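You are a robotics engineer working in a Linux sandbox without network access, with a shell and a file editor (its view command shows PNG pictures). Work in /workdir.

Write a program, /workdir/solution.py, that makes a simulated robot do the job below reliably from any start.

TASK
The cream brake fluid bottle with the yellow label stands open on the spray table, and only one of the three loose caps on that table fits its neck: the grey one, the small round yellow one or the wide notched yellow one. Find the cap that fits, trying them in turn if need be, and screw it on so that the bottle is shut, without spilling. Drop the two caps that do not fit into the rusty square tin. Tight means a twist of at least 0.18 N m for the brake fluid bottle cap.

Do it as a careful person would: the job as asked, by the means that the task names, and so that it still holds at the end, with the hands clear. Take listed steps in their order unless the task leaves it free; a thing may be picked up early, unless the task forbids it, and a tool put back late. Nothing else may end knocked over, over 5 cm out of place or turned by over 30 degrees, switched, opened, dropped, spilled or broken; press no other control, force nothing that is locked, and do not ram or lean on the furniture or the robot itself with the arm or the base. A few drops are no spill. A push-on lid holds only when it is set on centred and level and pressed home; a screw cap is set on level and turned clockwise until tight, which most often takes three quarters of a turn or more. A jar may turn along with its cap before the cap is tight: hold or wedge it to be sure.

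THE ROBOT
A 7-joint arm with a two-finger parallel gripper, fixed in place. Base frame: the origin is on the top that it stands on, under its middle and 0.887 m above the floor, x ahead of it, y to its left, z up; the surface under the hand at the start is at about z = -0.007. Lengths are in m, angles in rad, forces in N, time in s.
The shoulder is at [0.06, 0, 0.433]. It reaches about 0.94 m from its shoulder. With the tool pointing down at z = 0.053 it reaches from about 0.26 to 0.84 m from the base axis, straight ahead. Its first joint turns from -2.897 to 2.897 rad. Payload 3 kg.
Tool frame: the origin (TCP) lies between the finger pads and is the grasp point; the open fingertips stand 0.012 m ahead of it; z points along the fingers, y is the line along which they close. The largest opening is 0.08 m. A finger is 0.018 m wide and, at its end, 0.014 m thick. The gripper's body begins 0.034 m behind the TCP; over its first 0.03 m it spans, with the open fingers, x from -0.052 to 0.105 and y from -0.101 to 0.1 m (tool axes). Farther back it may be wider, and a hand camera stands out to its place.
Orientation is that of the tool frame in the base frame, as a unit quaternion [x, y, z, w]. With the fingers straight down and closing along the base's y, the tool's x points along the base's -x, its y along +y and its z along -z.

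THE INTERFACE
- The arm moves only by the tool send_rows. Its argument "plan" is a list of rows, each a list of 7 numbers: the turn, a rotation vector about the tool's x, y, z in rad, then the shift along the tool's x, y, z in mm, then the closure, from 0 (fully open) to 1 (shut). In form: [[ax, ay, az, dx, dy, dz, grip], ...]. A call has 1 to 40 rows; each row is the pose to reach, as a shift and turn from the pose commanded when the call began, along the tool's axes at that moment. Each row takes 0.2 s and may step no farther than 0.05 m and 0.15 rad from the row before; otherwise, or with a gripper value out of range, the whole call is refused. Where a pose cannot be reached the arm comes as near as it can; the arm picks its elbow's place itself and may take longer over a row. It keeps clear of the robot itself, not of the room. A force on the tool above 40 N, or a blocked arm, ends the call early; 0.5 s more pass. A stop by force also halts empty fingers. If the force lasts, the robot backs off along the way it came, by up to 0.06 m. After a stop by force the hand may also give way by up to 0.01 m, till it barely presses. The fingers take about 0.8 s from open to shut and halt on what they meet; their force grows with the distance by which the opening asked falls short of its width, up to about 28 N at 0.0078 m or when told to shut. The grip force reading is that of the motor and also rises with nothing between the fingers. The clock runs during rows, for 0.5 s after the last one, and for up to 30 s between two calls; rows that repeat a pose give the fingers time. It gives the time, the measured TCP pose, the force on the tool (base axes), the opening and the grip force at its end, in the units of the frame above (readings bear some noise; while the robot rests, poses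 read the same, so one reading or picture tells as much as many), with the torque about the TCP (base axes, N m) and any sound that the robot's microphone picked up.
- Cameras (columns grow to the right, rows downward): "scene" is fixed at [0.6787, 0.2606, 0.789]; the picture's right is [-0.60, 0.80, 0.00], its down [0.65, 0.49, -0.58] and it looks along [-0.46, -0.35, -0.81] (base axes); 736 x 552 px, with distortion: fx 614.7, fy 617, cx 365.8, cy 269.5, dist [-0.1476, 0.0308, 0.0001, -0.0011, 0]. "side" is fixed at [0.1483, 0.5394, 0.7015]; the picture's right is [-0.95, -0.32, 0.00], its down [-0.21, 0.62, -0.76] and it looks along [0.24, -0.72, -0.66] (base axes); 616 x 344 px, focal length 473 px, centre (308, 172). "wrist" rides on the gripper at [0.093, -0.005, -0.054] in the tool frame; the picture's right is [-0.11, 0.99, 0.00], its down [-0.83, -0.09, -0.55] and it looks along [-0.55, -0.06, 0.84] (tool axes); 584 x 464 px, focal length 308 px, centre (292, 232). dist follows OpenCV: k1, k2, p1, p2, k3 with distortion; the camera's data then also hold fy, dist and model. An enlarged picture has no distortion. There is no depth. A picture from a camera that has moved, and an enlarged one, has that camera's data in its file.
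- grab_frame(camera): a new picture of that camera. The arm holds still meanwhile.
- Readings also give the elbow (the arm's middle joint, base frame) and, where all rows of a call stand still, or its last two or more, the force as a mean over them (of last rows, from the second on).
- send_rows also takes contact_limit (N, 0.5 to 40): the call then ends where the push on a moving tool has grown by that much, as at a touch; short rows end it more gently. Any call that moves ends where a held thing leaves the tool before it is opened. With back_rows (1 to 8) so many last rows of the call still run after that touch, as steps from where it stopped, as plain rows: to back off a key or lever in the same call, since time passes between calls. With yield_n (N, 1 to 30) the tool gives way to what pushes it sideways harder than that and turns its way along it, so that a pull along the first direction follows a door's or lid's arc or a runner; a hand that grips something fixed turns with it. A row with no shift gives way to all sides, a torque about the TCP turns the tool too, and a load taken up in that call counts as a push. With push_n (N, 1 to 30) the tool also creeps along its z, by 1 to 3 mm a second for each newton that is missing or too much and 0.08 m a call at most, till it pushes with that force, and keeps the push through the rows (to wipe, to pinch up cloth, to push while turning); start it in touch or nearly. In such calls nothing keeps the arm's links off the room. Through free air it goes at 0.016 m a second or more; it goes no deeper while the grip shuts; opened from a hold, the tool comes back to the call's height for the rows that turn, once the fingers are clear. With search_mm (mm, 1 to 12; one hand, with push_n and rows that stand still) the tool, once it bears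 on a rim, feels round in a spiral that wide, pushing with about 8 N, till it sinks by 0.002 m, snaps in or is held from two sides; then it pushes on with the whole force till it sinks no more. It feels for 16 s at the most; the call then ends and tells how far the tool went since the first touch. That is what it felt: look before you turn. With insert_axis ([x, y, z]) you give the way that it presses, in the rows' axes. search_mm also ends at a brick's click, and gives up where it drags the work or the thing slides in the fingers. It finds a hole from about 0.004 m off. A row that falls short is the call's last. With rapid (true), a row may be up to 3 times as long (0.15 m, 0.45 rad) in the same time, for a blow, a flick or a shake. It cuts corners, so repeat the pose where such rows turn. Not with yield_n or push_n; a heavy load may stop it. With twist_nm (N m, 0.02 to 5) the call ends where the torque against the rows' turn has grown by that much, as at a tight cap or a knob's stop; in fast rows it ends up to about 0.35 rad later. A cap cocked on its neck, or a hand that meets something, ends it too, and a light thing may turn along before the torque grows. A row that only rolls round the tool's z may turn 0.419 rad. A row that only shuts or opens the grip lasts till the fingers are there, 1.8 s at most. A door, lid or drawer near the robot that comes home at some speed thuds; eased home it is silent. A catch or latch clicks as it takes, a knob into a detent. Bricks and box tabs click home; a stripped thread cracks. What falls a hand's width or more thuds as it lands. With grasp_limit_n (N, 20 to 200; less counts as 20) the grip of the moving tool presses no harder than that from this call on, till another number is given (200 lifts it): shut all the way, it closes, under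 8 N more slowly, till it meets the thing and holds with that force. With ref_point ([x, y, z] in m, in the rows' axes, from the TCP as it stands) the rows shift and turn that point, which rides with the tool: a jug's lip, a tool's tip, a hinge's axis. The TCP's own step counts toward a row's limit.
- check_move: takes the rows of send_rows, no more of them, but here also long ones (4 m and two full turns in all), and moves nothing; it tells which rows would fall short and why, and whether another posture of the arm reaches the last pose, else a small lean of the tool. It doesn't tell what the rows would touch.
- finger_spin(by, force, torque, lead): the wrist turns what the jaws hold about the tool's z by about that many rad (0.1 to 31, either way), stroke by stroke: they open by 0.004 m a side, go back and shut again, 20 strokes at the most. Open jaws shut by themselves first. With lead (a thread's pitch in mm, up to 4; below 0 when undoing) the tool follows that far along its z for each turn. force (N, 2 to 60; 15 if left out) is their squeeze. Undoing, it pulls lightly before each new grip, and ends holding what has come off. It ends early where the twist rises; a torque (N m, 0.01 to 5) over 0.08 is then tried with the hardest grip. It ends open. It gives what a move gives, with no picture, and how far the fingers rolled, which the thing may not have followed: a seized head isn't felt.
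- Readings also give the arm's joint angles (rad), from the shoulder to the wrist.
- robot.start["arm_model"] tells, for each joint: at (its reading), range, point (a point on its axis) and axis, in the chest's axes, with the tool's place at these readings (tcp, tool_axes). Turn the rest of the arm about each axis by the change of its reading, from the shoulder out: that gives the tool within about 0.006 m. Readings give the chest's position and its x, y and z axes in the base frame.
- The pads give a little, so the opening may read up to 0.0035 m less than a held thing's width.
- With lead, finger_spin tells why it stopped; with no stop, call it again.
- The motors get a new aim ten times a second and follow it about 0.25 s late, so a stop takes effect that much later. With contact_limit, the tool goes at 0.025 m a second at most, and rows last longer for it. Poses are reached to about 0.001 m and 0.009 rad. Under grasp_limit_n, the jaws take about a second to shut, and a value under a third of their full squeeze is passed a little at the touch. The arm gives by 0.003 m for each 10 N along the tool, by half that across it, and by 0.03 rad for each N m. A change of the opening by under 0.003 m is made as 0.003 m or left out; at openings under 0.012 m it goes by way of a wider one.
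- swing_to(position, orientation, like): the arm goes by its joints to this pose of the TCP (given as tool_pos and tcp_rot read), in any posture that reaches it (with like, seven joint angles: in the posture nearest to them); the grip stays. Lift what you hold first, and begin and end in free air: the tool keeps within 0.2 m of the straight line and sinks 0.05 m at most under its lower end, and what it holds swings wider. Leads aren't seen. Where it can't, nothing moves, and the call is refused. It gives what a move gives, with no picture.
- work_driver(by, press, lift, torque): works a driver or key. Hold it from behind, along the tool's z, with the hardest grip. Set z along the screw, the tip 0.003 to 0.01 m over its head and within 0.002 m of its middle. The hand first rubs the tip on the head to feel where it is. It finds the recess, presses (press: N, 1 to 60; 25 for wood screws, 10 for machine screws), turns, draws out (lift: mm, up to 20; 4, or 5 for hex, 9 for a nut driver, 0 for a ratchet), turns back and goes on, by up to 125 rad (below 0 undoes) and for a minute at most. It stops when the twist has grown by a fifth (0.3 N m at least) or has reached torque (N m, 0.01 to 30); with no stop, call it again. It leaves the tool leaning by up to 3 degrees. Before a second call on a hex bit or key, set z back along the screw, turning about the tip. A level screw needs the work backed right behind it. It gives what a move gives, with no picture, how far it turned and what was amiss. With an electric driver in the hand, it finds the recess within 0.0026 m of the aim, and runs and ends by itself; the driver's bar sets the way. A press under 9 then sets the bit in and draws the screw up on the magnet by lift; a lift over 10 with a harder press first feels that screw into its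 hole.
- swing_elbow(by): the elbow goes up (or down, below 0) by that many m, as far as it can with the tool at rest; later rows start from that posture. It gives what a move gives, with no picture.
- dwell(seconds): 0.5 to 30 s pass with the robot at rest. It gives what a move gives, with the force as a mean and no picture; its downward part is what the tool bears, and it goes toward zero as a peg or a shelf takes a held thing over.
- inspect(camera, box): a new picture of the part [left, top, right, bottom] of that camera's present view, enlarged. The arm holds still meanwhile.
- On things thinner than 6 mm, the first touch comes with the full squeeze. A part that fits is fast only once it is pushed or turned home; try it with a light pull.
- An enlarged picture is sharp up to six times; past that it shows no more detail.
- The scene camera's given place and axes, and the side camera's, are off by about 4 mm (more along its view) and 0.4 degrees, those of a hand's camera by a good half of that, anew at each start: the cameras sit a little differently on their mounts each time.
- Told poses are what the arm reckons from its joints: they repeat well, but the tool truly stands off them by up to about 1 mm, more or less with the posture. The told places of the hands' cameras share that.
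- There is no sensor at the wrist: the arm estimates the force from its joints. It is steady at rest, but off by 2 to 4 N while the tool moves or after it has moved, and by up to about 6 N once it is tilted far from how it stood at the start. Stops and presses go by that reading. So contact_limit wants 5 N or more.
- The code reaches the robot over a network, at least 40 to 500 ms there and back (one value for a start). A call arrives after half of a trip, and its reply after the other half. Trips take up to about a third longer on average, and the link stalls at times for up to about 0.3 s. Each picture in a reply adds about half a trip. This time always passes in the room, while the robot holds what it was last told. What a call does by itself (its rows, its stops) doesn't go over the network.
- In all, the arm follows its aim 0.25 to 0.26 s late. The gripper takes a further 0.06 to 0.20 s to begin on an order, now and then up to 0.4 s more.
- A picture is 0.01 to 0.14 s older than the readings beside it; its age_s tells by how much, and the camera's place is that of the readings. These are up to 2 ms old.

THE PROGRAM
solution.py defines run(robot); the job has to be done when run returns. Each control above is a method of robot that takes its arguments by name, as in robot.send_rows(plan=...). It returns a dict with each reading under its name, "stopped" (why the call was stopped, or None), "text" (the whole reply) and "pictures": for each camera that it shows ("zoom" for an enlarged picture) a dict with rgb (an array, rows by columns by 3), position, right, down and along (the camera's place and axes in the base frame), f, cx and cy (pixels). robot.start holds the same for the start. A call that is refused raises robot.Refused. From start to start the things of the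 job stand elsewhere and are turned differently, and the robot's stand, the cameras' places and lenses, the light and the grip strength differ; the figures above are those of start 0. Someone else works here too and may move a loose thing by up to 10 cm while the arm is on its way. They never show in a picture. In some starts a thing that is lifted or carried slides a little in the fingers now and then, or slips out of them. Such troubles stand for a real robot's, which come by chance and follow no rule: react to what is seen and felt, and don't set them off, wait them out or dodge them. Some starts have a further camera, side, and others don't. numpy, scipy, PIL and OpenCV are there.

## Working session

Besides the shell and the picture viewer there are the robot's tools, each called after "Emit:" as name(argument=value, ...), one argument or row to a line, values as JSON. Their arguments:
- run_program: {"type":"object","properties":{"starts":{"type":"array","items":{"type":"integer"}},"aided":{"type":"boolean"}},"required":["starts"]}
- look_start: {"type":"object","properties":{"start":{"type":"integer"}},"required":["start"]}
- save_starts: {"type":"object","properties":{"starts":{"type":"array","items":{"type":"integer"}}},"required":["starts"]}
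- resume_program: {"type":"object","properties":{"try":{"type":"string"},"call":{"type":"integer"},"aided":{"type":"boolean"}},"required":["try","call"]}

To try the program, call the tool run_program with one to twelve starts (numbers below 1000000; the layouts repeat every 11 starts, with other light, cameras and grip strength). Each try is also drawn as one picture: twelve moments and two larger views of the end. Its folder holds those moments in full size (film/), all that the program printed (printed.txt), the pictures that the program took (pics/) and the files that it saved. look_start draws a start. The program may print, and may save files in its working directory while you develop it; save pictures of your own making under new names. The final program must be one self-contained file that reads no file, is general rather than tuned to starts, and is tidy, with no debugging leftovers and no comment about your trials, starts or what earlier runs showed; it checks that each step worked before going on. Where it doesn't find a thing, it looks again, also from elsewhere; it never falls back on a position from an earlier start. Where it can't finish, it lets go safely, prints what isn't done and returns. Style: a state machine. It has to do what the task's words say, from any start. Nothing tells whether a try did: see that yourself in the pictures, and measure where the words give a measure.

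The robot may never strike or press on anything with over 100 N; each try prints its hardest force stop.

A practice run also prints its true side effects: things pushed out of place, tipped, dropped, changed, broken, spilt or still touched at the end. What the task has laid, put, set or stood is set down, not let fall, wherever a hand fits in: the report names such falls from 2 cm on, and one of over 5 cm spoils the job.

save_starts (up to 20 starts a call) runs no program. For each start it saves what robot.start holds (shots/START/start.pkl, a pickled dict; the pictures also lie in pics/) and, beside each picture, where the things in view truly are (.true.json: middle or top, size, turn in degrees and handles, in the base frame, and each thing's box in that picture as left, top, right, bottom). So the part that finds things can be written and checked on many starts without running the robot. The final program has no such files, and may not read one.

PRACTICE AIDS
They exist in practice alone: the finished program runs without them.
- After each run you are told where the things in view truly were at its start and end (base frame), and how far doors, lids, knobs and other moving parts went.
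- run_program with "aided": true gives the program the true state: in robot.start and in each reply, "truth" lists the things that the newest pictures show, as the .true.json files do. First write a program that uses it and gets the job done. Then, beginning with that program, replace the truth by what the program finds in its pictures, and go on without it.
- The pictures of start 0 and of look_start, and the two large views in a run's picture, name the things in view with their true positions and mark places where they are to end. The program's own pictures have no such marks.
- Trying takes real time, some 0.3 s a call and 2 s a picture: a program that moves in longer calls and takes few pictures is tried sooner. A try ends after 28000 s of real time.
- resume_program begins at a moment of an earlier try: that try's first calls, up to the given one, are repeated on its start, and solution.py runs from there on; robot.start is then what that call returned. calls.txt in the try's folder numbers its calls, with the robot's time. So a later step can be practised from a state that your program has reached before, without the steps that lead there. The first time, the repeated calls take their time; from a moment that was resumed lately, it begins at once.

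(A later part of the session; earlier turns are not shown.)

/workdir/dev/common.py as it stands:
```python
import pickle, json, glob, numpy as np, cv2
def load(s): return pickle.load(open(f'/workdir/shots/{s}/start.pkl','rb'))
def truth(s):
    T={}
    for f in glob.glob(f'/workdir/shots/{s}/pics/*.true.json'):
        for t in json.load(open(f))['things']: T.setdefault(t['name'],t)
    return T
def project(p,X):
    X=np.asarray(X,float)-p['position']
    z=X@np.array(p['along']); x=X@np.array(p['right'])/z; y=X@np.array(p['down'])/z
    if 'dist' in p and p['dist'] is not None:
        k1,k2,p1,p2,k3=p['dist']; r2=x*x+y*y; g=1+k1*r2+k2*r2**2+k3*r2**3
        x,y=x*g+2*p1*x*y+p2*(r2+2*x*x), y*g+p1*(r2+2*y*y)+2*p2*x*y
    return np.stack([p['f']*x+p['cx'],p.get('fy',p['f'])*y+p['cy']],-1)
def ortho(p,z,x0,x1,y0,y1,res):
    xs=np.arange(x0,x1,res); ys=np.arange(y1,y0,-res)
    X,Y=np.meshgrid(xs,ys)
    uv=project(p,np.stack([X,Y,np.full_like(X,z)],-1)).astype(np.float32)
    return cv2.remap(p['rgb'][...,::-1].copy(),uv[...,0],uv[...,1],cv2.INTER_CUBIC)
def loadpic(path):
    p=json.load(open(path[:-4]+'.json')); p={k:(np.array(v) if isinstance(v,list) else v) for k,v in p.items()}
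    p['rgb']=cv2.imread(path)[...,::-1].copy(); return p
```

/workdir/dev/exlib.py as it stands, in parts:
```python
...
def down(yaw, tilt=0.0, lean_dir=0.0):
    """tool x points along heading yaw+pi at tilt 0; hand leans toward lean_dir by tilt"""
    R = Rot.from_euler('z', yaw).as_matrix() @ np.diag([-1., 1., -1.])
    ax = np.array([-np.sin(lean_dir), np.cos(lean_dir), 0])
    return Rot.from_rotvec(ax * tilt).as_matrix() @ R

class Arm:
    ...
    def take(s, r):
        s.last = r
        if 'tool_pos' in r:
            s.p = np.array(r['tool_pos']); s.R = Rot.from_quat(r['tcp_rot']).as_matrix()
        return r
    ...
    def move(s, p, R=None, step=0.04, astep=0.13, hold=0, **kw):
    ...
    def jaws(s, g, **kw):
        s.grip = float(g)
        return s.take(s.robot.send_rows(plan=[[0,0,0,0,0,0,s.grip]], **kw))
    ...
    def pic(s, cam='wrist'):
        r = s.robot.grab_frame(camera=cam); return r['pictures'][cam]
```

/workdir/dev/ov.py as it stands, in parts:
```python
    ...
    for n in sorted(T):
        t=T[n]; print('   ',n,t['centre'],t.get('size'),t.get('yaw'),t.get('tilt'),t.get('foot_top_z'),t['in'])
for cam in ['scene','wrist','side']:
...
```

```bash
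cd /workdir; cut -c1-260 runs/003_start8/printed.txt | head -62; ls runs/003_start8 runs/003_start8/pics; head -5 runs/003_start8/calls.txt | cut -c1-200
```

```text
[('brake fluid bottle', [0.093, 0.317, 0.066]), ('reservoir cap', [0.16, 0.038, 0.001]), ('rusty brush tin', [0.263, 0.346, 0.056]), ('oil filler cap', [0.156, 0.49, 0.004])]
clock: 2.7
tool_pos: [0.329, 0.0797, 0.2998]
tcp_rot: [-0.099, 0.995, 0.001, -0.002]
force: [-0.6, 1.3, -0.6]
wrist_torque: [-0.3, -0.12, 0.06]
opening: 0.0799
gripper_force: 0.1
joint angles: [1.045, -0.942, -0.953, 2.99, -0.869, 1.037, 0.7]
elbow: [0.0041, -0.231, 0.657]
joints allow a turn about the tool's z of: [1.571, -2.793]
chest position: [0.0, -0.0001, 0.4331]
chest axes: [[1.0, -0.0001, 0.0], [0.0001, 1.0, 0.0], [0.0, 0.0, 1.0]]
{'stopped': None, 'clock': 2.7, 'tool_pos': [0.329, 0.0797, 0.2998], 'tcp_rot': [-0.099, 0.995, 0.001, -0.002], 'force': [-0.6, 1.3, -0.6], 'wrist_torque': [-0.3, -0.12, 0.06], 'opening': 0.0799, 'gripper_force': 0.1, 'joint angles': [1.045, -0.942, -0.953, 2.
0 0 would fall short: row 1 (row 1: the arm would meet the robot's body; short by 0.312 m and 0.192 rad; no clear posture reaches the last pose from here)
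0 15 would fall short: row 1 (row 1: the arm would meet the robot's body; short by 0.306 m and 0.297 rad; no clear posture reaches the last pose from here)
0 30 would fall short: row 1 (row 1: the arm would meet the robot's body; short by 0.293 m and 0.489 rad; no clear posture reaches the last pose from here; it does with the tool turned by [0.0, 0.524, 0.0] rad about the base axes)
0 45 would fall short: row 1 (row 1: the arm would meet the robot's body; short by 0.256 m and 0.611 rad; no clear posture reaches the last pose from here; it does with the tool turned by [-0.14, 0.192, 0.14] rad about the base axes)
0 60 every row is in reach
1.57 0 would fall short: row 1 (row 1: the arm would meet the robot's body; short by 0.313 m and 1.274 rad; no clear posture reaches the last pose from here)
1.57 15 would fall short: row 1 (row 1: the arm would meet the robot's body; short by 0.309 m and 1.274 rad; no clear posture reaches the last pose from here)
1.57 30 would fall short: row 1 (row 1: the arm would meet the robot's body; short by 0.303 m and 1.309 rad; no clear posture reaches the last pose from here)
1.57 45 would fall short: row 1 (row 1: the arm would meet the robot's body; short by 0.292 m and 1.344 rad; no clear posture reaches the last pose from here; it does with the tool turned by [-0.262, 0.367, 0.262] rad about the base axes)
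1.57 60 would fall short: row 1 (row 1: the arm would meet the robot's body; short by 0.262 m and 1.292 rad; no clear posture reaches the last pose from here; it does with the tool turned by [-0.087, 0.192, 0.157] rad about the base axes)
-1.57 0 would fall short: row 1 (row 1: the arm would meet the robot's body; short by 0.313 m and 1.623 rad; no clear posture reaches the last pose from here)
-1.57 15 would fall short: row 1 (row 1: the arm would meet the robot's body; short by 0.304 m and 1.588 rad; no clear posture reaches the last pose from here)
-1.57 30 would fall short: row 1 (row 1: the arm would meet the robot's body; short by 0.288 m and 1.536 rad; no clear posture reaches the last pose from here)
-1.57 45 would fall short: row 1 (row 1: the arm would meet the robot's body; short by 0.169 m and 0.942 rad; no clear posture reaches the last pose from here; it does with the tool turned by [0.0, 0.524, 0.0] rad about the base axes)
-1.57 60 would fall short: row 1 (row 1: the arm would meet the robot's body; short by 0.057 m and 0.332 rad; no clear posture reaches the last pose from here; it does with the tool turned by [0.0, 0.262, 0.0] rad about the base axes)
3.13 0 would fall short: row 1 (row 1: the arm would meet the robot's body; short by 0.313 m and 2.705 rad; no clear posture reaches the last pose from here)
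3.13 15 would fall short: row 1 (row 1: the arm would meet the robot's body; short by 0.314 m and 2.705 rad; no clear posture reaches the last pose from here; it does with the tool turned by [0.0, 0.524, 0.0] rad about the base axes)
3.13 30 would fall short: row 1 (row 1: the arm would meet the robot's body; short by 0.315 m and 2.74 rad; no clear posture reaches the last pose from here; it does with the tool turned by [-0.157, 0.192, 0.087] rad about the base axes)
3.13 45 would fall short: row 1 (row 1: the arm would meet the robot's body; short by 0.316 m and 2.74 rad; another posture of the arm reaches the last pose)
3.13 60 would fall short: row 1 (row 1: the arm would meet the robot's body; short by 0.316 m and 2.758 rad; another posture of the arm reaches the last pose)
{'stopped': None, 'would fall short': "row 1 (row 1: the arm would meet the robot's body; short by 0.316 m and 2.758 rad; another posture of the arm reaches the last pose)"}
0.2 0 0 would fall short: row 1 (row 1: the arm would meet the robot's body; short by 0.293 m and 0.192 rad; no clear posture reaches the last pose from here)
0.2 0 20 would fall short: row 1 (row 1: the arm would meet the robot's body; short by 0.277 m and 0.332 rad; no clear posture reaches the last pose from here; it does with the tool turned by [0.0, 0.262, 0.0] rad about the base axes)
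0.2 0 40 would fall short: row 1 (row 1: the arm would meet the robot's body; short by 0.191 m and 0.436 rad; another posture of the arm reaches the last pose)
0.2 3.1 0 would fall short: row 1 (row 1: the arm would meet the robot's body; short by 0.292 m and 2.635 rad; no clear posture reaches the last pose from here; it does with the tool turned by [-0.262, 0.017, 0.0] rad about the base axes)
0.2 3.1 15 would fall short: row 1 (row 1: the arm would meet the robot's body; short by 0.294 m and 2.653 rad; another posture of the arm reaches the last pose)
0.22 0 0 would fall short: row 1 (row 1: the arm would meet the robot's body; short by 0.283 m and 0.192 rad; no clear posture reaches the last pose from here; it does with the tool turned by [0.0, 0.524, 0.0] rad about the base axes)
0.22 0 20 would fall short: row 1 (row 1: the arm would meet the robot's body; short by 0.264 m and 0.332 rad; no clear posture reaches the last pose from here; it does with the tool turned by [-0.175, 0.192, 0.07] rad about the base axes)
0.22 0 40 every row is in reach
0.22 3.1 0 would fall short: row 1 (row 1: the arm would meet the robot's body; short by 0.283 m and 2.601 rad; another posture of the arm reaches the last pose)
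0.22 3.1 15 would fall short: row 1 (row 1: the arm would meet the robot's body; short by 0.284 m and 2.618 rad; another posture of the arm reaches the last pose)
0.24 0 0 would fall short: row 1 (row 1: the arm would meet the robot's body; short by 0.275 m and 0.175 rad; no clear posture reaches the last pose from here; it does with the tool turned by [0.0, 0.262, 0.0] rad about the base axes)
0.24 0 20 would fall short: row 1 (row 1: the arm would meet the robot's body; short by 0.247 m and 0.314 rad; another posture of the arm reaches the last pose)
0.24 0 40 every row is in reach
0.24 3.1 0 would fall short: row 1 (row 1: the arm would meet the robot's body; short by 0.274 m and 2.583 rad; another posture of the arm reaches the last pose)
0.24 3.1 15 would fall short: row 1 (row 1: the arm would meet the robot's body; short by 0.275 m and 2.583 rad; another posture of the arm reaches the last pose)
0.26 0 0 would fall short: row 1 (row 1: the arm would meet the robot's body; short by 0.266 m and 0.175 rad; another posture of the arm reaches the last pose)
0.26 0 20 would fall short: row 1 (row 1: the arm would meet the robot's body; short by 0.227 m and 0.297 rad; another posture of the arm reaches the last pose)
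0.26 0 40 every row is in reach
0.26 3.1 0 would fall short: row 1 (row 1: the arm would meet the robot's body; short by 0.265 m and 2.548 rad; another posture of the arm reaches the last pose)
0.26 3.1 15 would fall short: row 1 (row 1: the arm would meet the robot's body; short by 0.267 m and 2.548 rad; another posture of the arm reaches the last pose)
clock: 9.9
tool_pos: [0.3308, 0.0806, 0.2005]
tcp_rot: [0.719, -0.695, -0.001, -0.001]
force: [-0.1, 0.5, 0.0]
wrist_torque: [-0.16, 0.03, 0.03]
opening: 0.0721
gripper_force: 0.0
runs/003_start8:
calls.txt
film
film.png
pics
printed.txt
solution.py

runs/003_start8/pics:
000_scene.json
000_scene.png
000_side.json
000_side.png
000_wrist.json
000_wrist.png
002_wrist.json
002_wrist.png
003_scene.json
003_scene.png
047_wrist.json
047_wrist.png
049_wrist.json
049_wrist.png
050_scene.json
050_scene.png
052_wrist.json
052_wrist.png
053_side.json
053_side.png
054_zoom.json
054_zoom.png
055_zoom.json
055_zoom.png
1 2.7 s send_rows
2 2.8 s grab_frame
3 2.9 s grab_frame
4 3.9 s send_rows
5 4.0 s check_move
```

View /workdir/runs/003_start8/film.png

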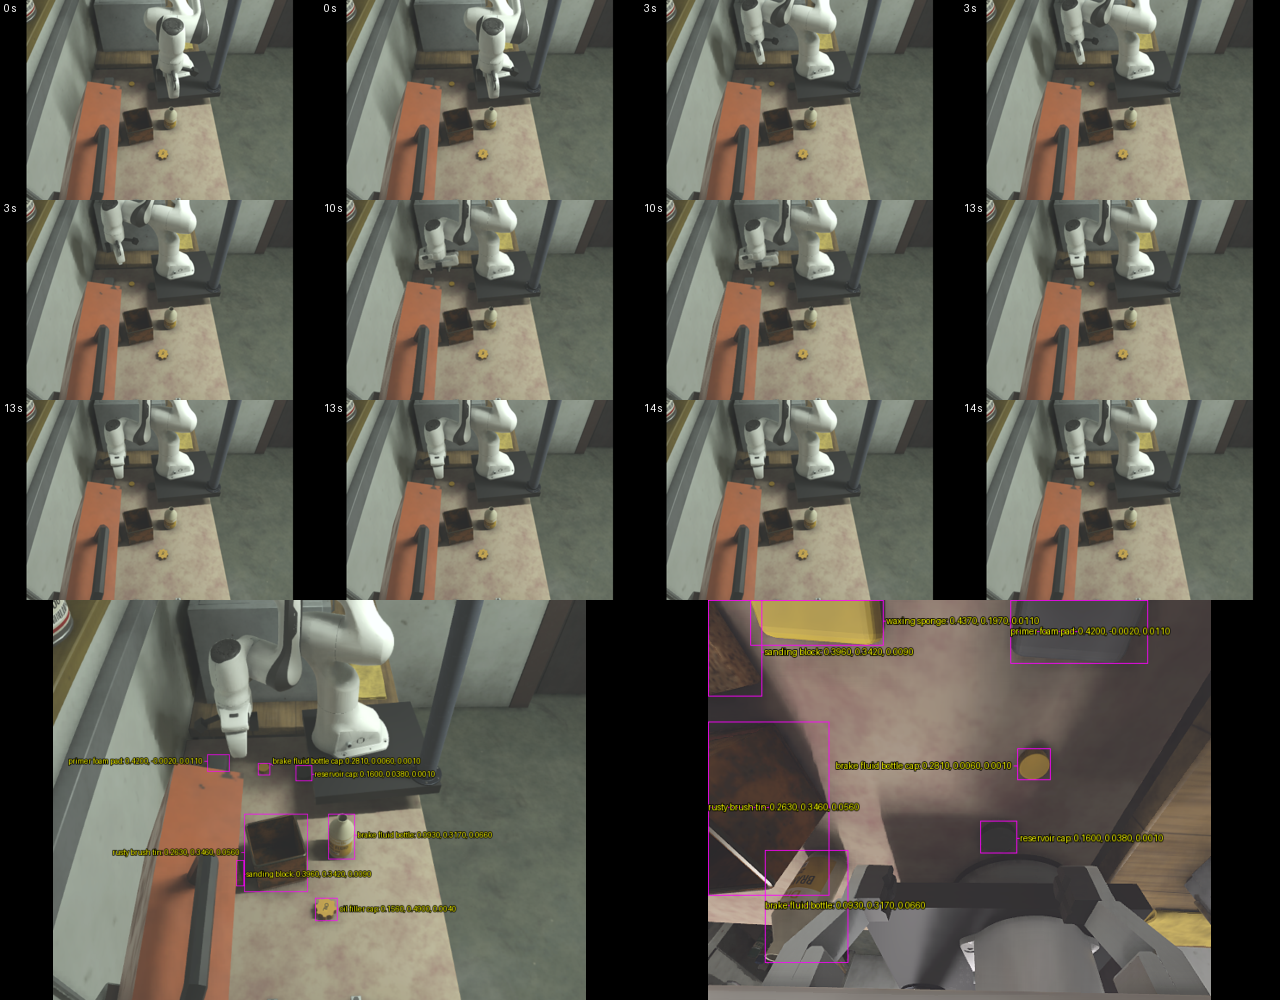

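```bash
cd /workdir/dev; cat > o2.py <<'E'
from common import *
ims=[]
for s in [0,1,2,3,4,5,6,7,8,9,10,16]:
    d=load(s); z=truth(s)['brake fluid bottle']['foot_top_z'][0]
    im=ortho(d['pictures']['scene'],z,-0.3,0.95,-0.7,0.8,0.0025)
    im=(255*(im/255.)**0.7).astype(np.uint8)
    for k in range(0,600,40): im[k,::4]=(0,255,0)
    for k in range(0,500,40): im[::4,k]=(0,255,0)
    im[320,:]=(0,0,255); im[:,120]=(0,0,255)
    cv2.putText(im,str(s),(5,30),0,1,(255,255,0),2)
    ims.append(im[:600,:500])
cv2.imwrite('o.png',np.vstack([np.hstack(ims[i*4:i*4+4]) for i in range(3)]))
E
python3 o2.py
```

```text
(no output)
```

View /workdir/dev/o.png

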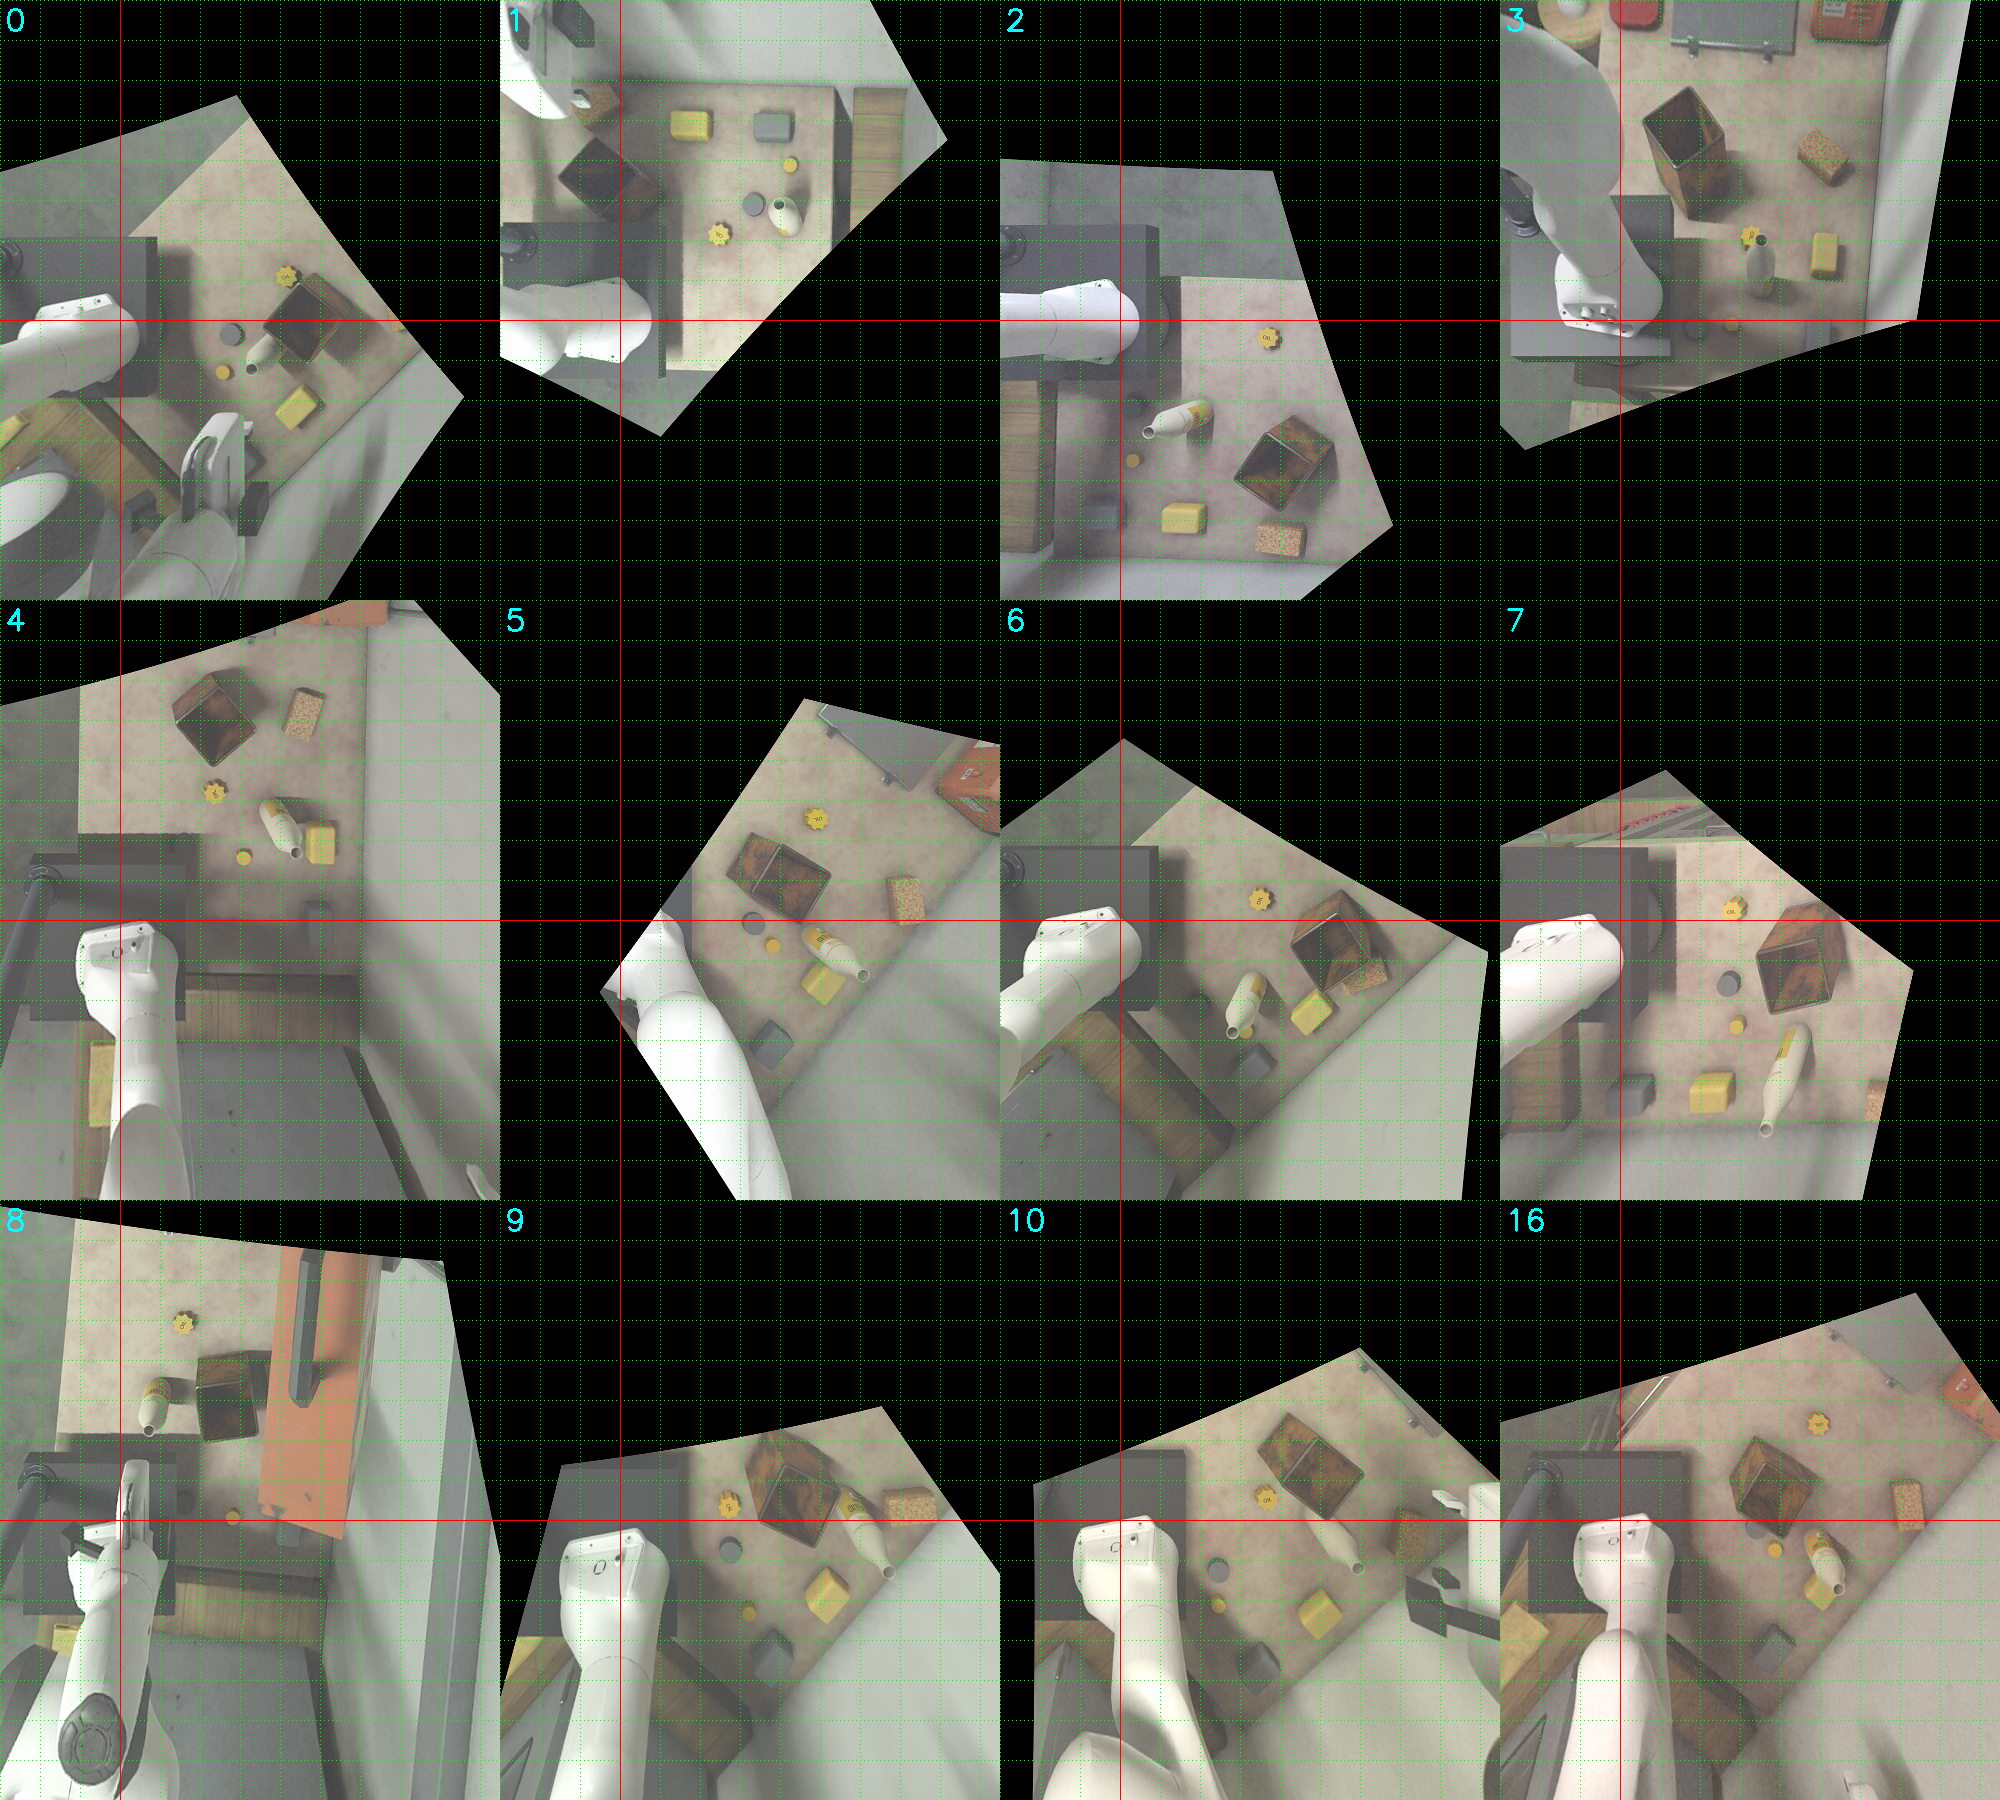

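```bash
cd /workdir; cat > dev/ex2.py <<'E'

def short(r):
    return ' | '.join(l for l in r['text'].split('\n') if not l.startswith(('chest','elbow','joints allow')))
def run(robot):
    a = Arm(robot)
    T={t['name']:t for t in robot.start['truth']}
    c=np.array(T['brake fluid bottle cap']['centre']); b=np.array(T['brake fluid bottle']['centre']); z0,zt=T['brake fluid bottle']['foot_top_z']
    Y=0.6
    a.jaws(0.3)
    print(short(a.move([0.4,-0.25,0.25], down(Y))))
    print(short(a.move([c[0],c[1],0.1], down(Y)))); a.pic()
    print(short(a.move([c[0],c[1],0.03], down(Y)))); a.pic()
    print('touch',short(a.move([c[0],c[1],0.0], down(Y),step=0.002,contact_limit=6)))
    print(short(a.move([c[0],c[1],z0+0.015], down(Y))))
    print(short(a.jaws(1))); a.pic()
    print(short(a.move([c[0],c[1],0.2], down(Y)))); a.pic()
    print(short(a.move([b[0],b[1],0.2], down(Y)))); a.pic()
    print(short(a.move([b[0],b[1],zt+0.025], down(Y)))); a.pic()
    print(short(a.move([b[0],b[1],zt+0.025], down(Y))))
    print('seat',short(a.move([b[0],b[1],zt], down(Y),step=0.001,contact_limit=6))); a.pic()
    r=a.take(robot.send_rows(plan=[[0,0,0,0,0,0,1]]*5,push_n=8)); print('push',short(r))
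    for k in range(8):
        r=a.take(robot.send_rows(plan=[[0,0,0.1*i,0,0,0,1] for i in range(1,6)],push_n=8,twist_nm=0.3)); print('turn',short(r))
        r=robot.grab_frame(camera='wrist'); print([(t['name'],t['centre'],t.get('yaw'),t.get('tilt')) for t in r['truth'] if 'brake' in t['name']])
    a.jaws(0.3)
    a.move(a.p+[0,0,0.1]); a.pic()
E
cat dev/exlib.py dev/ex2.py > solution.py
```

```text
(no output)
```

Emit:
run_program(
  starts=[7],
  aided=true,
)

```text
start 7: the program ran to its end; ended at 41 s after 39 calls; force stops 0; side effects: none; picture: runs/004_start7/film.png
truly, at the start (base frame, m): brake fluid bottle middle [0.448, -0.285, 0.068], turned -83.0 degrees; reservoir cap middle [0.277, -0.153, 0.002], turned -41.0 degrees; rusty brush tin middle [0.49, -0.016, 0.058], turned 104.0 degrees; oil filler cap middle [0.294, 0.035, 0.005], turned 7.0 degrees; brake fluid bottle cap middle [0.301, -0.254, 0.002], turned -43.0 degrees
truly, at the end (base frame, m): brake fluid bottle middle [0.448, -0.286, 0.068], turned -94.0 degrees; reservoir cap middle [0.277, -0.153, 0.002], turned -41.0 degrees; rusty brush tin middle [0.49, -0.016, 0.058], turned 104.0 degrees; oil filler cap middle [0.294, 0.035, 0.005], turned 7.0 degrees; brake fluid bottle cap middle [0.448, -0.286, 0.138], turned 88.0 degrees; waxing sponge middle [0.245, -0.406, 0.013]; sanding block middle [0.676, -0.433, 0.01], turned 175.0 degrees
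truly, parts that move: spray table right drawer slides from 0 (shut) to 336 (open) mm: 0 at the start, 0 to 0 on the way, 0 at the end
rce: 40.9 | joint angles: [-0.113, 0.443, -0.44, 2.41, 0.518, 0.37, -0.611]
[('brake fluid bottle', [0.449, -0.286, 0.068], -90.0, 0), ('brake fluid bottle cap', [0.449, -0.286, 0.14], -100.0, 0)]
turn clock: 29.0 | tool_pos: [0.449, -0.2858, 0.1475] | tcp_rot: [0.434, 0.901, -0.001, 0.002] | force: [0.2, 1.3, 8.0] | wrist_torque: [-0.17, 0.09, 0.21] | opening: 0.0326 | gripper_force: 40.1 | joint angles: [-0.021, 0.468, -0.52, 2.4, 0.621, 0.393, -0.178]
[('brake fluid bottle', [0.449, -0.286, 0.068], -91.0, 0), ('brake fluid bottle cap', [0.449, -0.286, 0.139], -129.0, 0)]
turn clock: 30.6 | tool_pos: [0.4486, -0.2861, 0.1473] | tcp_rot: [0.642, 0.767, -0.001, 0.001] | force: [1.1, -0.9, 7.2] | wrist_torque: [0.09, 0.0, 0.0] | opening: 0.0326 | gripper_force: 40.8 | joint angles: [0.07, 0.499, -0.602, 2.389, 0.712, 0.422, 0.253]
[('brake fluid bottle', [0.449, -0.286, 0.068], -93.0, 0), ('brake fluid bottle cap', [0.449, -0.286, 0.139], -158.0, 0)]
turn clock: 32.4 | tool_pos: [0.4486, -0.2862, 0.1471] | tcp_rot: [0.813, 0.583, -0.001, 0.0] | force: [0.3, -1.7, 6.3] | wrist_torque: [-0.12, 0.04, -0.09] | opening: 0.0326 | gripper_force: 41.0 | joint angles: [0.155, 0.536, -0.681, 2.377, 0.801, 0.461, 0.698]
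[('brake fluid bottle', [0.449, -0.286, 0.068], -93.0, 0), ('brake fluid bottle cap', [0.449, -0.286, 0.139], 174.0, 0)]
turn clock: 34.9 | tool_pos: [0.4485, -0.2863, 0.1468] | tcp_rot: [0.932, 0.363, -0.002, 0.0] | force: [-3.4, -1.9, 8.2] | wrist_torque: [0.24, -0.26, 0.06] | opening: 0.0326 | gripper_force: 41.4 | joint angles: [0.234, 0.576, -0.756, 2.367, 0.881, 0.503, 1.147]
[('brake fluid bottle', [0.449, -0.286, 0.068], -94.0, 0), ('brake fluid bottle cap', [0.449, -0.286, 0.139], 145.0, 0)]
turn clock: 36.6 | tool_pos: [0.4485, -0.2866, 0.1461] | tcp_rot: [0.993, 0.122, 0.0, -0.002] | force: [-1.0, -0.3, 7.0] | wrist_torque: [0.17, -0.35, 0.02] | opening: 0.0326 | gripper_force: 40.9 | joint angles: [0.302, 0.62, -0.82, 2.356, 0.962, 0.548, 1.595]
[('brake fluid bottle', [0.448, -0.287, 0.068], -94.0, 0), ('brake fluid bottle cap', [0.448, -0.287, 0.138], 116.0, 0)]
turn clock: 38.2 | tool_pos: [0.4484, -0.2865, 0.1458] | tcp_rot: [0.992, -0.127, 0.0, -0.002] | force: [-1.4, -0.6, 7.0] | wrist_torque: [0.1, -0.11, 0.04] | opening: 0.0326 | gripper_force: 40.9 | joint angles: [0.361, 0.665, -0.878, 2.347, 1.033, 0.59, 2.051]
[('brake fluid bottle', [0.448, -0.287, 0.068], -95.0, 0), ('brake fluid bottle cap', [0.448, -0.287, 0.138], 88.0, 0)]
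```

```bash
cd /workdir; sed 's/joint angles: \[[^]]*\]//; s/tcp_rot: \[[^]]*\] | //' runs/004_start7/printed.txt | head -18; ls runs/004_start7/pics/*.png | xargs -n1 basename | tr '\n' ' '; cat > dev/mont.py <<'E'
import sys,cv2,numpy as np
out,cols,w=sys.argv[1],int(sys.argv[2]),int(sys.argv[3])
ims=[]
for f in sys.argv[4:]:
    im=cv2.imread(f); h=int(w*0.795); s=min(w/im.shape[1],h/im.shape[0]); im=cv2.resize(im,None,fx=s,fy=s,interpolation=cv2.INTER_AREA)
    c=np.zeros((h,w,3),np.uint8); c[:im.shape[0],:im.shape[1]]=im[:h,:w]; cv2.putText(c,f.split('/')[-1][:-4],(3,14),0,0.5,(0,255,0),1); ims.append(c)
while len(ims)%cols: ims.append(np.zeros_like(ims[0]))
cv2.imwrite(out,np.vstack([np.hstack(ims[i:i+cols]) for i in range(0,len(ims),cols)]))
E
python3 dev/mont.py dev/o.png 3 584 $(ls runs/004_start7/pics/*wrist.png | sed -n '2,4p;6,8p')
```

```text
clock: 3.0 | tool_pos: [0.3987, -0.2504, 0.25] | force: [1.4, 0.1, -0.1] | wrist_torque: [0.09, -0.02, 0.11] | opening: 0.056 | gripper_force: 0.0 | 
clock: 4.5 | tool_pos: [0.3023, -0.253, 0.0996] | force: [-0.5, -0.7, -0.1] | wrist_torque: [0.14, -0.3, 0.05] | opening: 0.056 | gripper_force: 0.2 | 
clock: 5.8 | tool_pos: [0.3004, -0.2537, 0.03] | force: [-1.6, 0.3, -0.4] | wrist_torque: [0.05, -0.27, 0.1] | opening: 0.056 | gripper_force: 0.1 | 
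touch clock: 9.3 | tool_pos: [0.3013, -0.2541, 0.0074] | force: [0.0, 1.3, 1.1] | wrist_torque: [-0.08, -0.17, 0.07] | opening: 0.056 | gripper_force: 0.0 |  | stopped in row 14: the force on the tool changed by as much as was asked; the commanded pose now lies on the row's line, as far along as the tool got
clock: 10.1 | tool_pos: [0.3011, -0.2541, 0.0102] | force: [-1.2, 0.2, -0.2] | wrist_torque: [0.15, -0.34, 0.06] | opening: 0.056 | gripper_force: 0.1 | 
clock: 11.8 | tool_pos: [0.3012, -0.2542, 0.0102] | force: [-1.4, 0.2, -0.4] | mean force: [-1.43, 0.16, -0.32] | wrist_torque: [0.15, -0.35, 0.07] | opening: 0.0326 | gripper_force: 41.2 | 
clock: 13.6 | tool_pos: [0.3008, -0.2538, 0.2001] | force: [0.4, 0.8, 0.0] | wrist_torque: [0.0, -0.17, -0.07] | opening: 0.0326 | gripper_force: 40.4 | 
clock: 15.0 | tool_pos: [0.4485, -0.285, 0.1995] | force: [-1.0, 0.5, -0.3] | wrist_torque: [-0.03, -0.25, 0.03] | opening: 0.0326 | gripper_force: 41.2 | 
clock: 15.9 | tool_pos: [0.4478, -0.2857, 0.1654] | force: [0.1, 0.9, -0.2] | wrist_torque: [-0.02, -0.12, 0.07] | opening: 0.0326 | gripper_force: 40.7 | 
clock: 16.8 | tool_pos: [0.4479, -0.2846, 0.1649] | force: [-0.1, 0.8, 0.1] | wrist_torque: [0.06, 0.01, 0.08] | opening: 0.0326 | gripper_force: 40.4 | 
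seat clock: 21.2 | tool_pos: [0.4479, -0.2854, 0.1486] | force: [-0.7, 0.9, 2.0] | wrist_torque: [0.04, 0.0, 0.19] | opening: 0.0326 | gripper_force: 40.6 |  | stopped in row 19: the force on the tool changed by as much as was asked; the commanded pose now lies on the row's line, as far along as the tool got
push clock: 22.9 | tool_pos: [0.4483, -0.2857, 0.1487] | force: [-1.4, 1.9, 6.7] | mean force: [-1.6, 1.8, 7.17] | wrist_torque: [0.07, 0.12, 0.19] | opening: 0.0326 | gripper_force: 40.6 | 
turn clock: 24.5 | tool_pos: [0.4493, -0.2856, 0.1479] | force: [1.2, -1.6, 8.3] | wrist_torque: [0.13, 0.07, 0.0] | opening: 0.0326 | gripper_force: 39.9 | 
[('brake fluid bottle', [0.449, -0.286, 0.068], -89.0, 0), ('brake fluid bottle cap', [0.449, -0.286, 0.14], -72.0, 0)]
turn clock: 26.5 | tool_pos: [0.449, -0.2856, 0.1476] | force: [0.3, 1.7, 8.8] | wrist_torque: [-0.27, -0.06, -0.05] | opening: 0.0326 | gripper_force: 40.9 | 
[('brake fluid bottle', [0.449, -0.286, 0.068], -90.0, 0), ('brake fluid bottle cap', [0.449, -0.286, 0.14], -100.0, 0)]
turn clock: 29.0 | tool_pos: [0.449, -0.2858, 0.1475] | force: [0.2, 1.3, 8.0] | wrist_torque: [-0.17, 0.09, 0.21] | opening: 0.0326 | gripper_force: 40.1 | 
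[('brake fluid bottle', [0.449, -0.286, 0.068], -91.0, 0), ('brake fluid bottle cap', [0.449, -0.286, 0.139], -129.0, 0)]
000_scene.png 000_side.png 000_wrist.png 004_wrist.png 007_wrist.png 012_wrist.png 014_wrist.png 016_wrist.png 018_wrist.png 022_wrist.png 026_wrist.png 028_wrist.png 031_wrist.png 033_wrist.png 035_wrist.png 038_wrist.png 040_wrist.png 042_wrist.png 046_wrist.png 
```

View /workdir/dev/o.png

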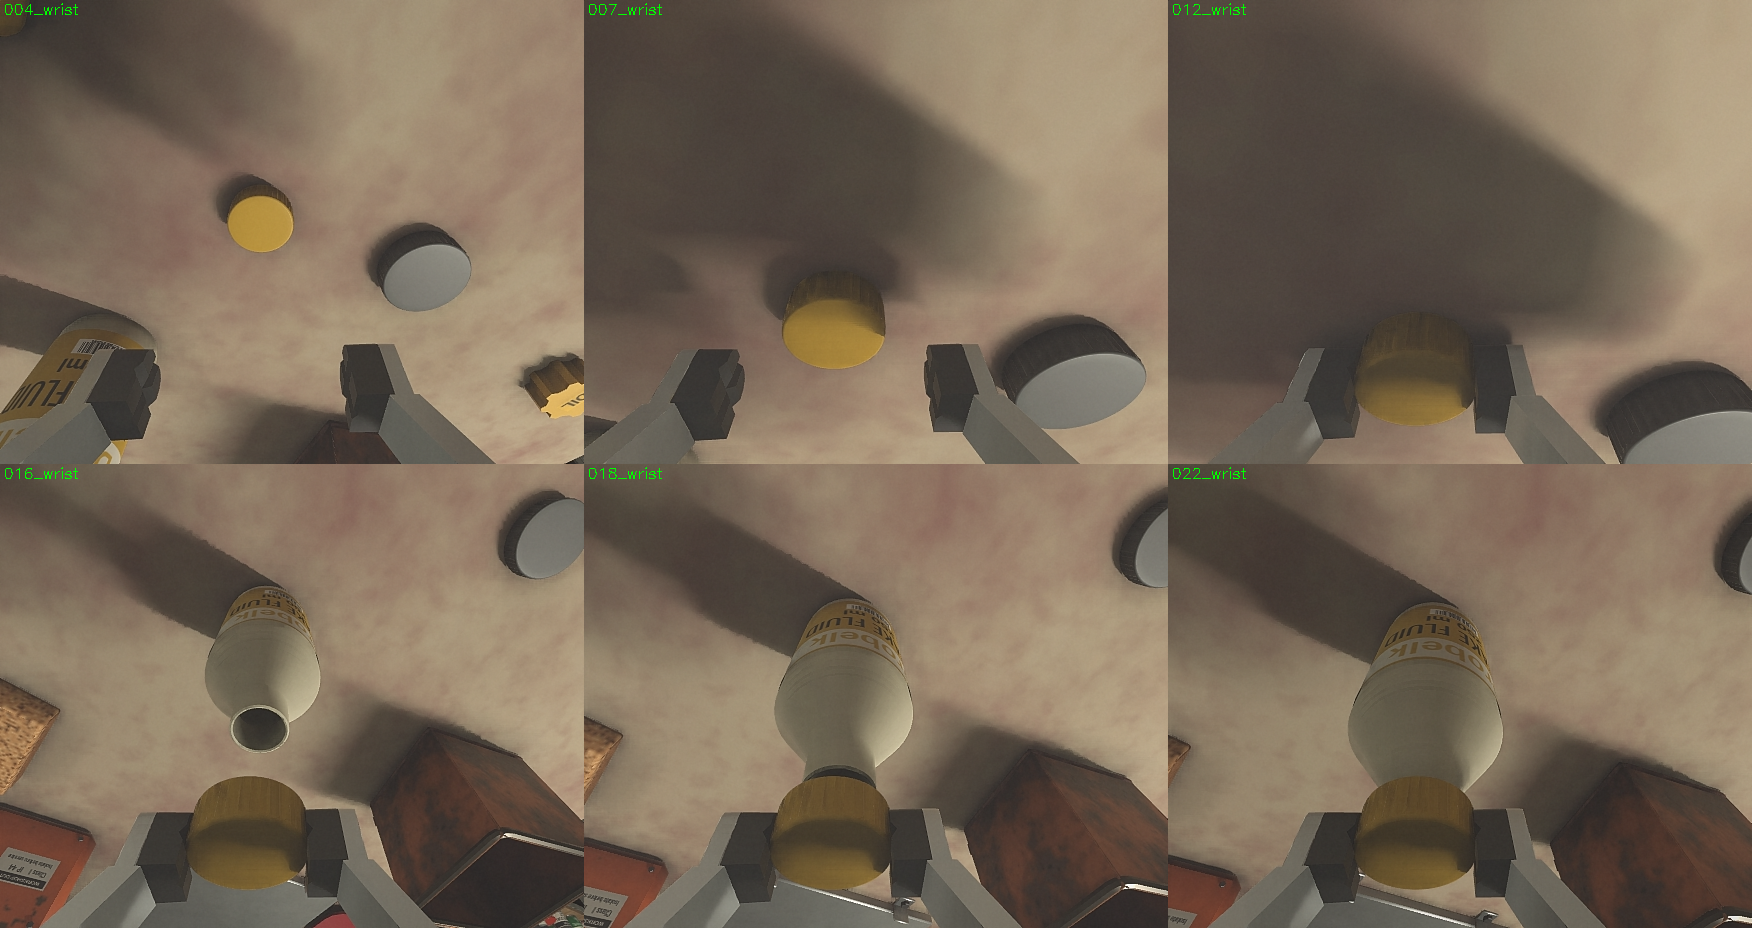

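```bash
cd /workdir; tail -6 runs/004_start7/calls.txt; cat > dev/ex3.py <<'E'

def short(r):
    return ' | '.join(l for l in r['text'].split('\n') if not l.startswith(('chest','elbow','joints allow','tcp_rot','joint ang')))
def tr(robot):
    r=robot.grab_frame(camera='scene'); print('     ',[(t['centre'],t.get('yaw'),t.get('tilt')) for t in r['truth'] if 'brake' in t['name']])
def run(robot):
    a = Arm(robot)
    p=a.p.copy()
    a.jaws(0.4)
    a.move(p,down(2.6),astep=0.14)
    print(short(a.jaws(1))); tr(robot)
    r=a.take(robot.send_rows(plan=[[0,0,0,0,0,0,1]]*8,push_n=20)); print('push',short(r)); tr(robot)
    for k in range(14):
        r=a.take(robot.send_rows(plan=[[0,0,0.06*i,0,0,0,1] for i in range(1,6)],push_n=20,twist_nm=0.5)); print('turn',short(r))
        tr(robot)
    a.jaws(0.3)
E
cat dev/exlib.py dev/ex3.py > solution.py
```

```text
34 36.6 s grab_frame
35 38.2 s send_rows
36 38.3 s grab_frame
37 39.9 s send_rows
38 41.1 s send_rows
39 41.2 s grab_frame
```

Emit:
resume_program(
  try="004_start7",
  call=36,
  aided=true,
)

```text
start 7: the program ran to its end; ended at 59 s after 35 calls; force stops 0; side effects: the hand isn't clear of brake fluid; picture: runs/005_start7/film.png
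truly, at the start (base frame, m): brake fluid bottle middle [0.448, -0.285, 0.068], turned -83.0 degrees; reservoir cap middle [0.277, -0.153, 0.002], turned -41.0 degrees; rusty brush tin middle [0.49, -0.016, 0.058], turned 104.0 degrees; oil filler cap middle [0.294, 0.035, 0.005], turned 7.0 degrees; brake fluid bottle cap middle [0.301, -0.254, 0.002], turned -43.0 degrees
truly, at the end (base frame, m): brake fluid bottle middle [0.449, -0.286, 0.068], turned -94.0 degrees; reservoir cap middle [0.277, -0.153, 0.002], turned -41.0 degrees; rusty brush tin middle [0.49, -0.016, 0.058], turned 104.0 degrees; oil filler cap middle [0.294, 0.035, 0.005], turned 7.0 degrees; brake fluid bottle cap middle [0.449, -0.286, 0.138], turned 87.0 degrees; waxing sponge middle [0.245, -0.406, 0.013]; sanding block middle [0.676, -0.433, 0.01], turned 175.0 degrees; primer foam pad middle [0.045, -0.414, 0.013]
truly, parts that move: spray table right drawer slides from 0 (shut) to 336 (open) mm: 0 at the start, 0 to 0 on the way, 0 at the end
 -0.11, 0.03] | opening: 0.033 | gripper_force: 40.7 | out of reach, approached as far as the arm can: row 1 (row 1: joint 7 at its end (1 is at the shoulder); short by 0.0 m and 0.052 rad)
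      [([0.448, -0.286, 0.068], -94.0, 0), ([0.448, -0.286, 0.138], 87.0, 0)]
turn clock: 53.1 | tool_pos: [0.4483, -0.2862, 0.1423] | force: [-3.6, 1.4, 16.4] | wrist_torque: [0.08, -0.12, 0.03] | opening: 0.033 | gripper_force: 40.8 | out of reach, approached as far as the arm can: row 1 (row 1: joint 7 at its end (1 is at the shoulder); short by 0.0 m and 0.052 rad)
      [([0.448, -0.286, 0.068], -94.0, 0), ([0.448, -0.286, 0.138], 87.0, 0)]
turn clock: 54.0 | tool_pos: [0.4483, -0.2862, 0.1423] | force: [-3.5, 1.6, 16.3] | wrist_torque: [0.02, -0.15, 0.04] | opening: 0.033 | gripper_force: 40.8 | out of reach, approached as far as the arm can: row 1 (row 1: joint 7 at its end (1 is at the shoulder); short by 0.0 m and 0.052 rad)
      [([0.448, -0.286, 0.068], -94.0, 0), ([0.448, -0.286, 0.138], 87.0, 0)]
turn clock: 54.9 | tool_pos: [0.4483, -0.2862, 0.1423] | force: [-3.5, 1.6, 16.0] | wrist_torque: [0.04, -0.14, 0.04] | opening: 0.033 | gripper_force: 40.8 | out of reach, approached as far as the arm can: row 1 (row 1: joint 7 at its end (1 is at the shoulder); short by 0.0 m and 0.052 rad)
      [([0.448, -0.286, 0.068], -94.0, 0), ([0.448, -0.286, 0.138], 87.0, 0)]
turn clock: 55.7 | tool_pos: [0.4483, -0.2862, 0.1423] | force: [-3.6, 1.7, 16.3] | wrist_torque: [0.04, -0.16, 0.04] | opening: 0.033 | gripper_force: 40.8 | out of reach, approached as far as the arm can: row 1 (row 1: joint 7 at its end (1 is at the shoulder); short by 0.0 m and 0.052 rad)
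      [([0.448, -0.286, 0.068], -94.0, 0), ([0.448, -0.286, 0.138], 87.0, 0)]
turn clock: 56.6 | tool_pos: [0.4483, -0.2862, 0.1422] | force: [-3.5, 1.5, 16.1] | wrist_torque: [0.04, -0.15, 0.03] | opening: 0.033 | gripper_force: 40.9 | out of reach, approached as far as the arm can: row 1 (row 1: joint 7 at its end (1 is at the shoulder); short by 0.0 m and 0.052 rad)
      [([0.448, -0.286, 0.068], -94.0, 0), ([0.448, -0.286, 0.138], 87.0, 0)]
turn clock: 57.5 | tool_pos: [0.4483, -0.2862, 0.1422] | force: [-3.7, 1.6, 16.2] | wrist_torque: [0.03, -0.17, 0.04] | opening: 0.033 | gripper_force: 40.7 | out of reach, approached as far as the arm can: row 1 (row 1: joint 7 at its end (1 is at the shoulder); short by 0.0 m and 0.052 rad)
      [([0.448, -0.286, 0.068], -94.0, 0), ([0.448, -0.286, 0.138], 87.0, 0)]
```

```bash
cd /workdir; cat >> dev/exlib.py <<'E'
    def roll(s, ang, step=0.4, **kw):
        n=int(np.ceil(abs(ang)/step))
        return s.take(s.robot.send_rows(plan=[[0,0,ang*i/n,0,0,0,s.grip] for i in range(1,n+1)], **kw))
_LOG=open('log.txt','w')
def log(*a):
    print(*a,file=_LOG,flush=True)
def short(r):
    return ' | '.join(l for l in r['text'].split('\n') if not l.startswith(('chest','elbow','joints allow','tcp_rot','joint ang','gripper_f'))).replace('wrist_torque','T').replace('tool_pos','p').replace('force:','F')+' q7 %.3f'%r.get('joint angles',[0])[-1]
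def tr(robot):
    r=robot.grab_frame(camera='side'); log('     ',[(t['centre'],t.get('yaw'),t.get('tilt')) for t in r['truth'] if 'brake' in t['name']])
E
cat > dev/ex3.py <<'E'

def run(robot):
    a = Arm(robot)
    p=a.p.copy()
    a.jaws(0.4)
    a.roll(-5)
    a.move(p)
    log(short(a.jaws(1))); tr(robot)
    r=a.take(robot.send_rows(plan=[[0,0,0,0,0,0,1]]*8,push_n=20)); log('push',short(r)); tr(robot)
    for k in range(14):
        r=a.roll(0.3,0.06,push_n=20,twist_nm=0.5); log('turn',short(r))
        tr(robot)
    a.jaws(0.3)
E
cat dev/exlib.py dev/ex3.py > solution.py
```

```text
(no output)
```

Emit:
resume_program(
  try="004_start7",
  call=36,
  aided=true,
)

```text
start 7: the program ran to its end; ended at 72 s after 36 calls; force stops 0; side effects: the hand isn't clear of brake fluid; picture: runs/006_start7/film.png
truly, at the start (base frame, m): brake fluid bottle middle [0.448, -0.285, 0.068], turned -83.0 degrees; reservoir cap middle [0.277, -0.153, 0.002], turned -41.0 degrees; rusty brush tin middle [0.49, -0.016, 0.058], turned 104.0 degrees; oil filler cap middle [0.294, 0.035, 0.005], turned 7.0 degrees; brake fluid bottle cap middle [0.301, -0.254, 0.002], turned -43.0 degrees
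truly, at the end (base frame, m): brake fluid bottle middle [0.449, -0.289, 0.068], turned 67.0 degrees; reservoir cap middle [0.277, -0.153, 0.002], turned -41.0 degrees; rusty brush tin middle [0.49, -0.016, 0.058], turned 104.0 degrees; oil filler cap middle [0.294, 0.035, 0.005], turned 7.0 degrees; brake fluid bottle cap middle [0.449, -0.289, 0.137], turned -152.0 degrees; waxing sponge middle [0.245, -0.406, 0.013]; sanding block middle [0.676, -0.433, 0.01], turned 175.0 degrees; primer foam pad middle [0.045, -0.414, 0.013]
```

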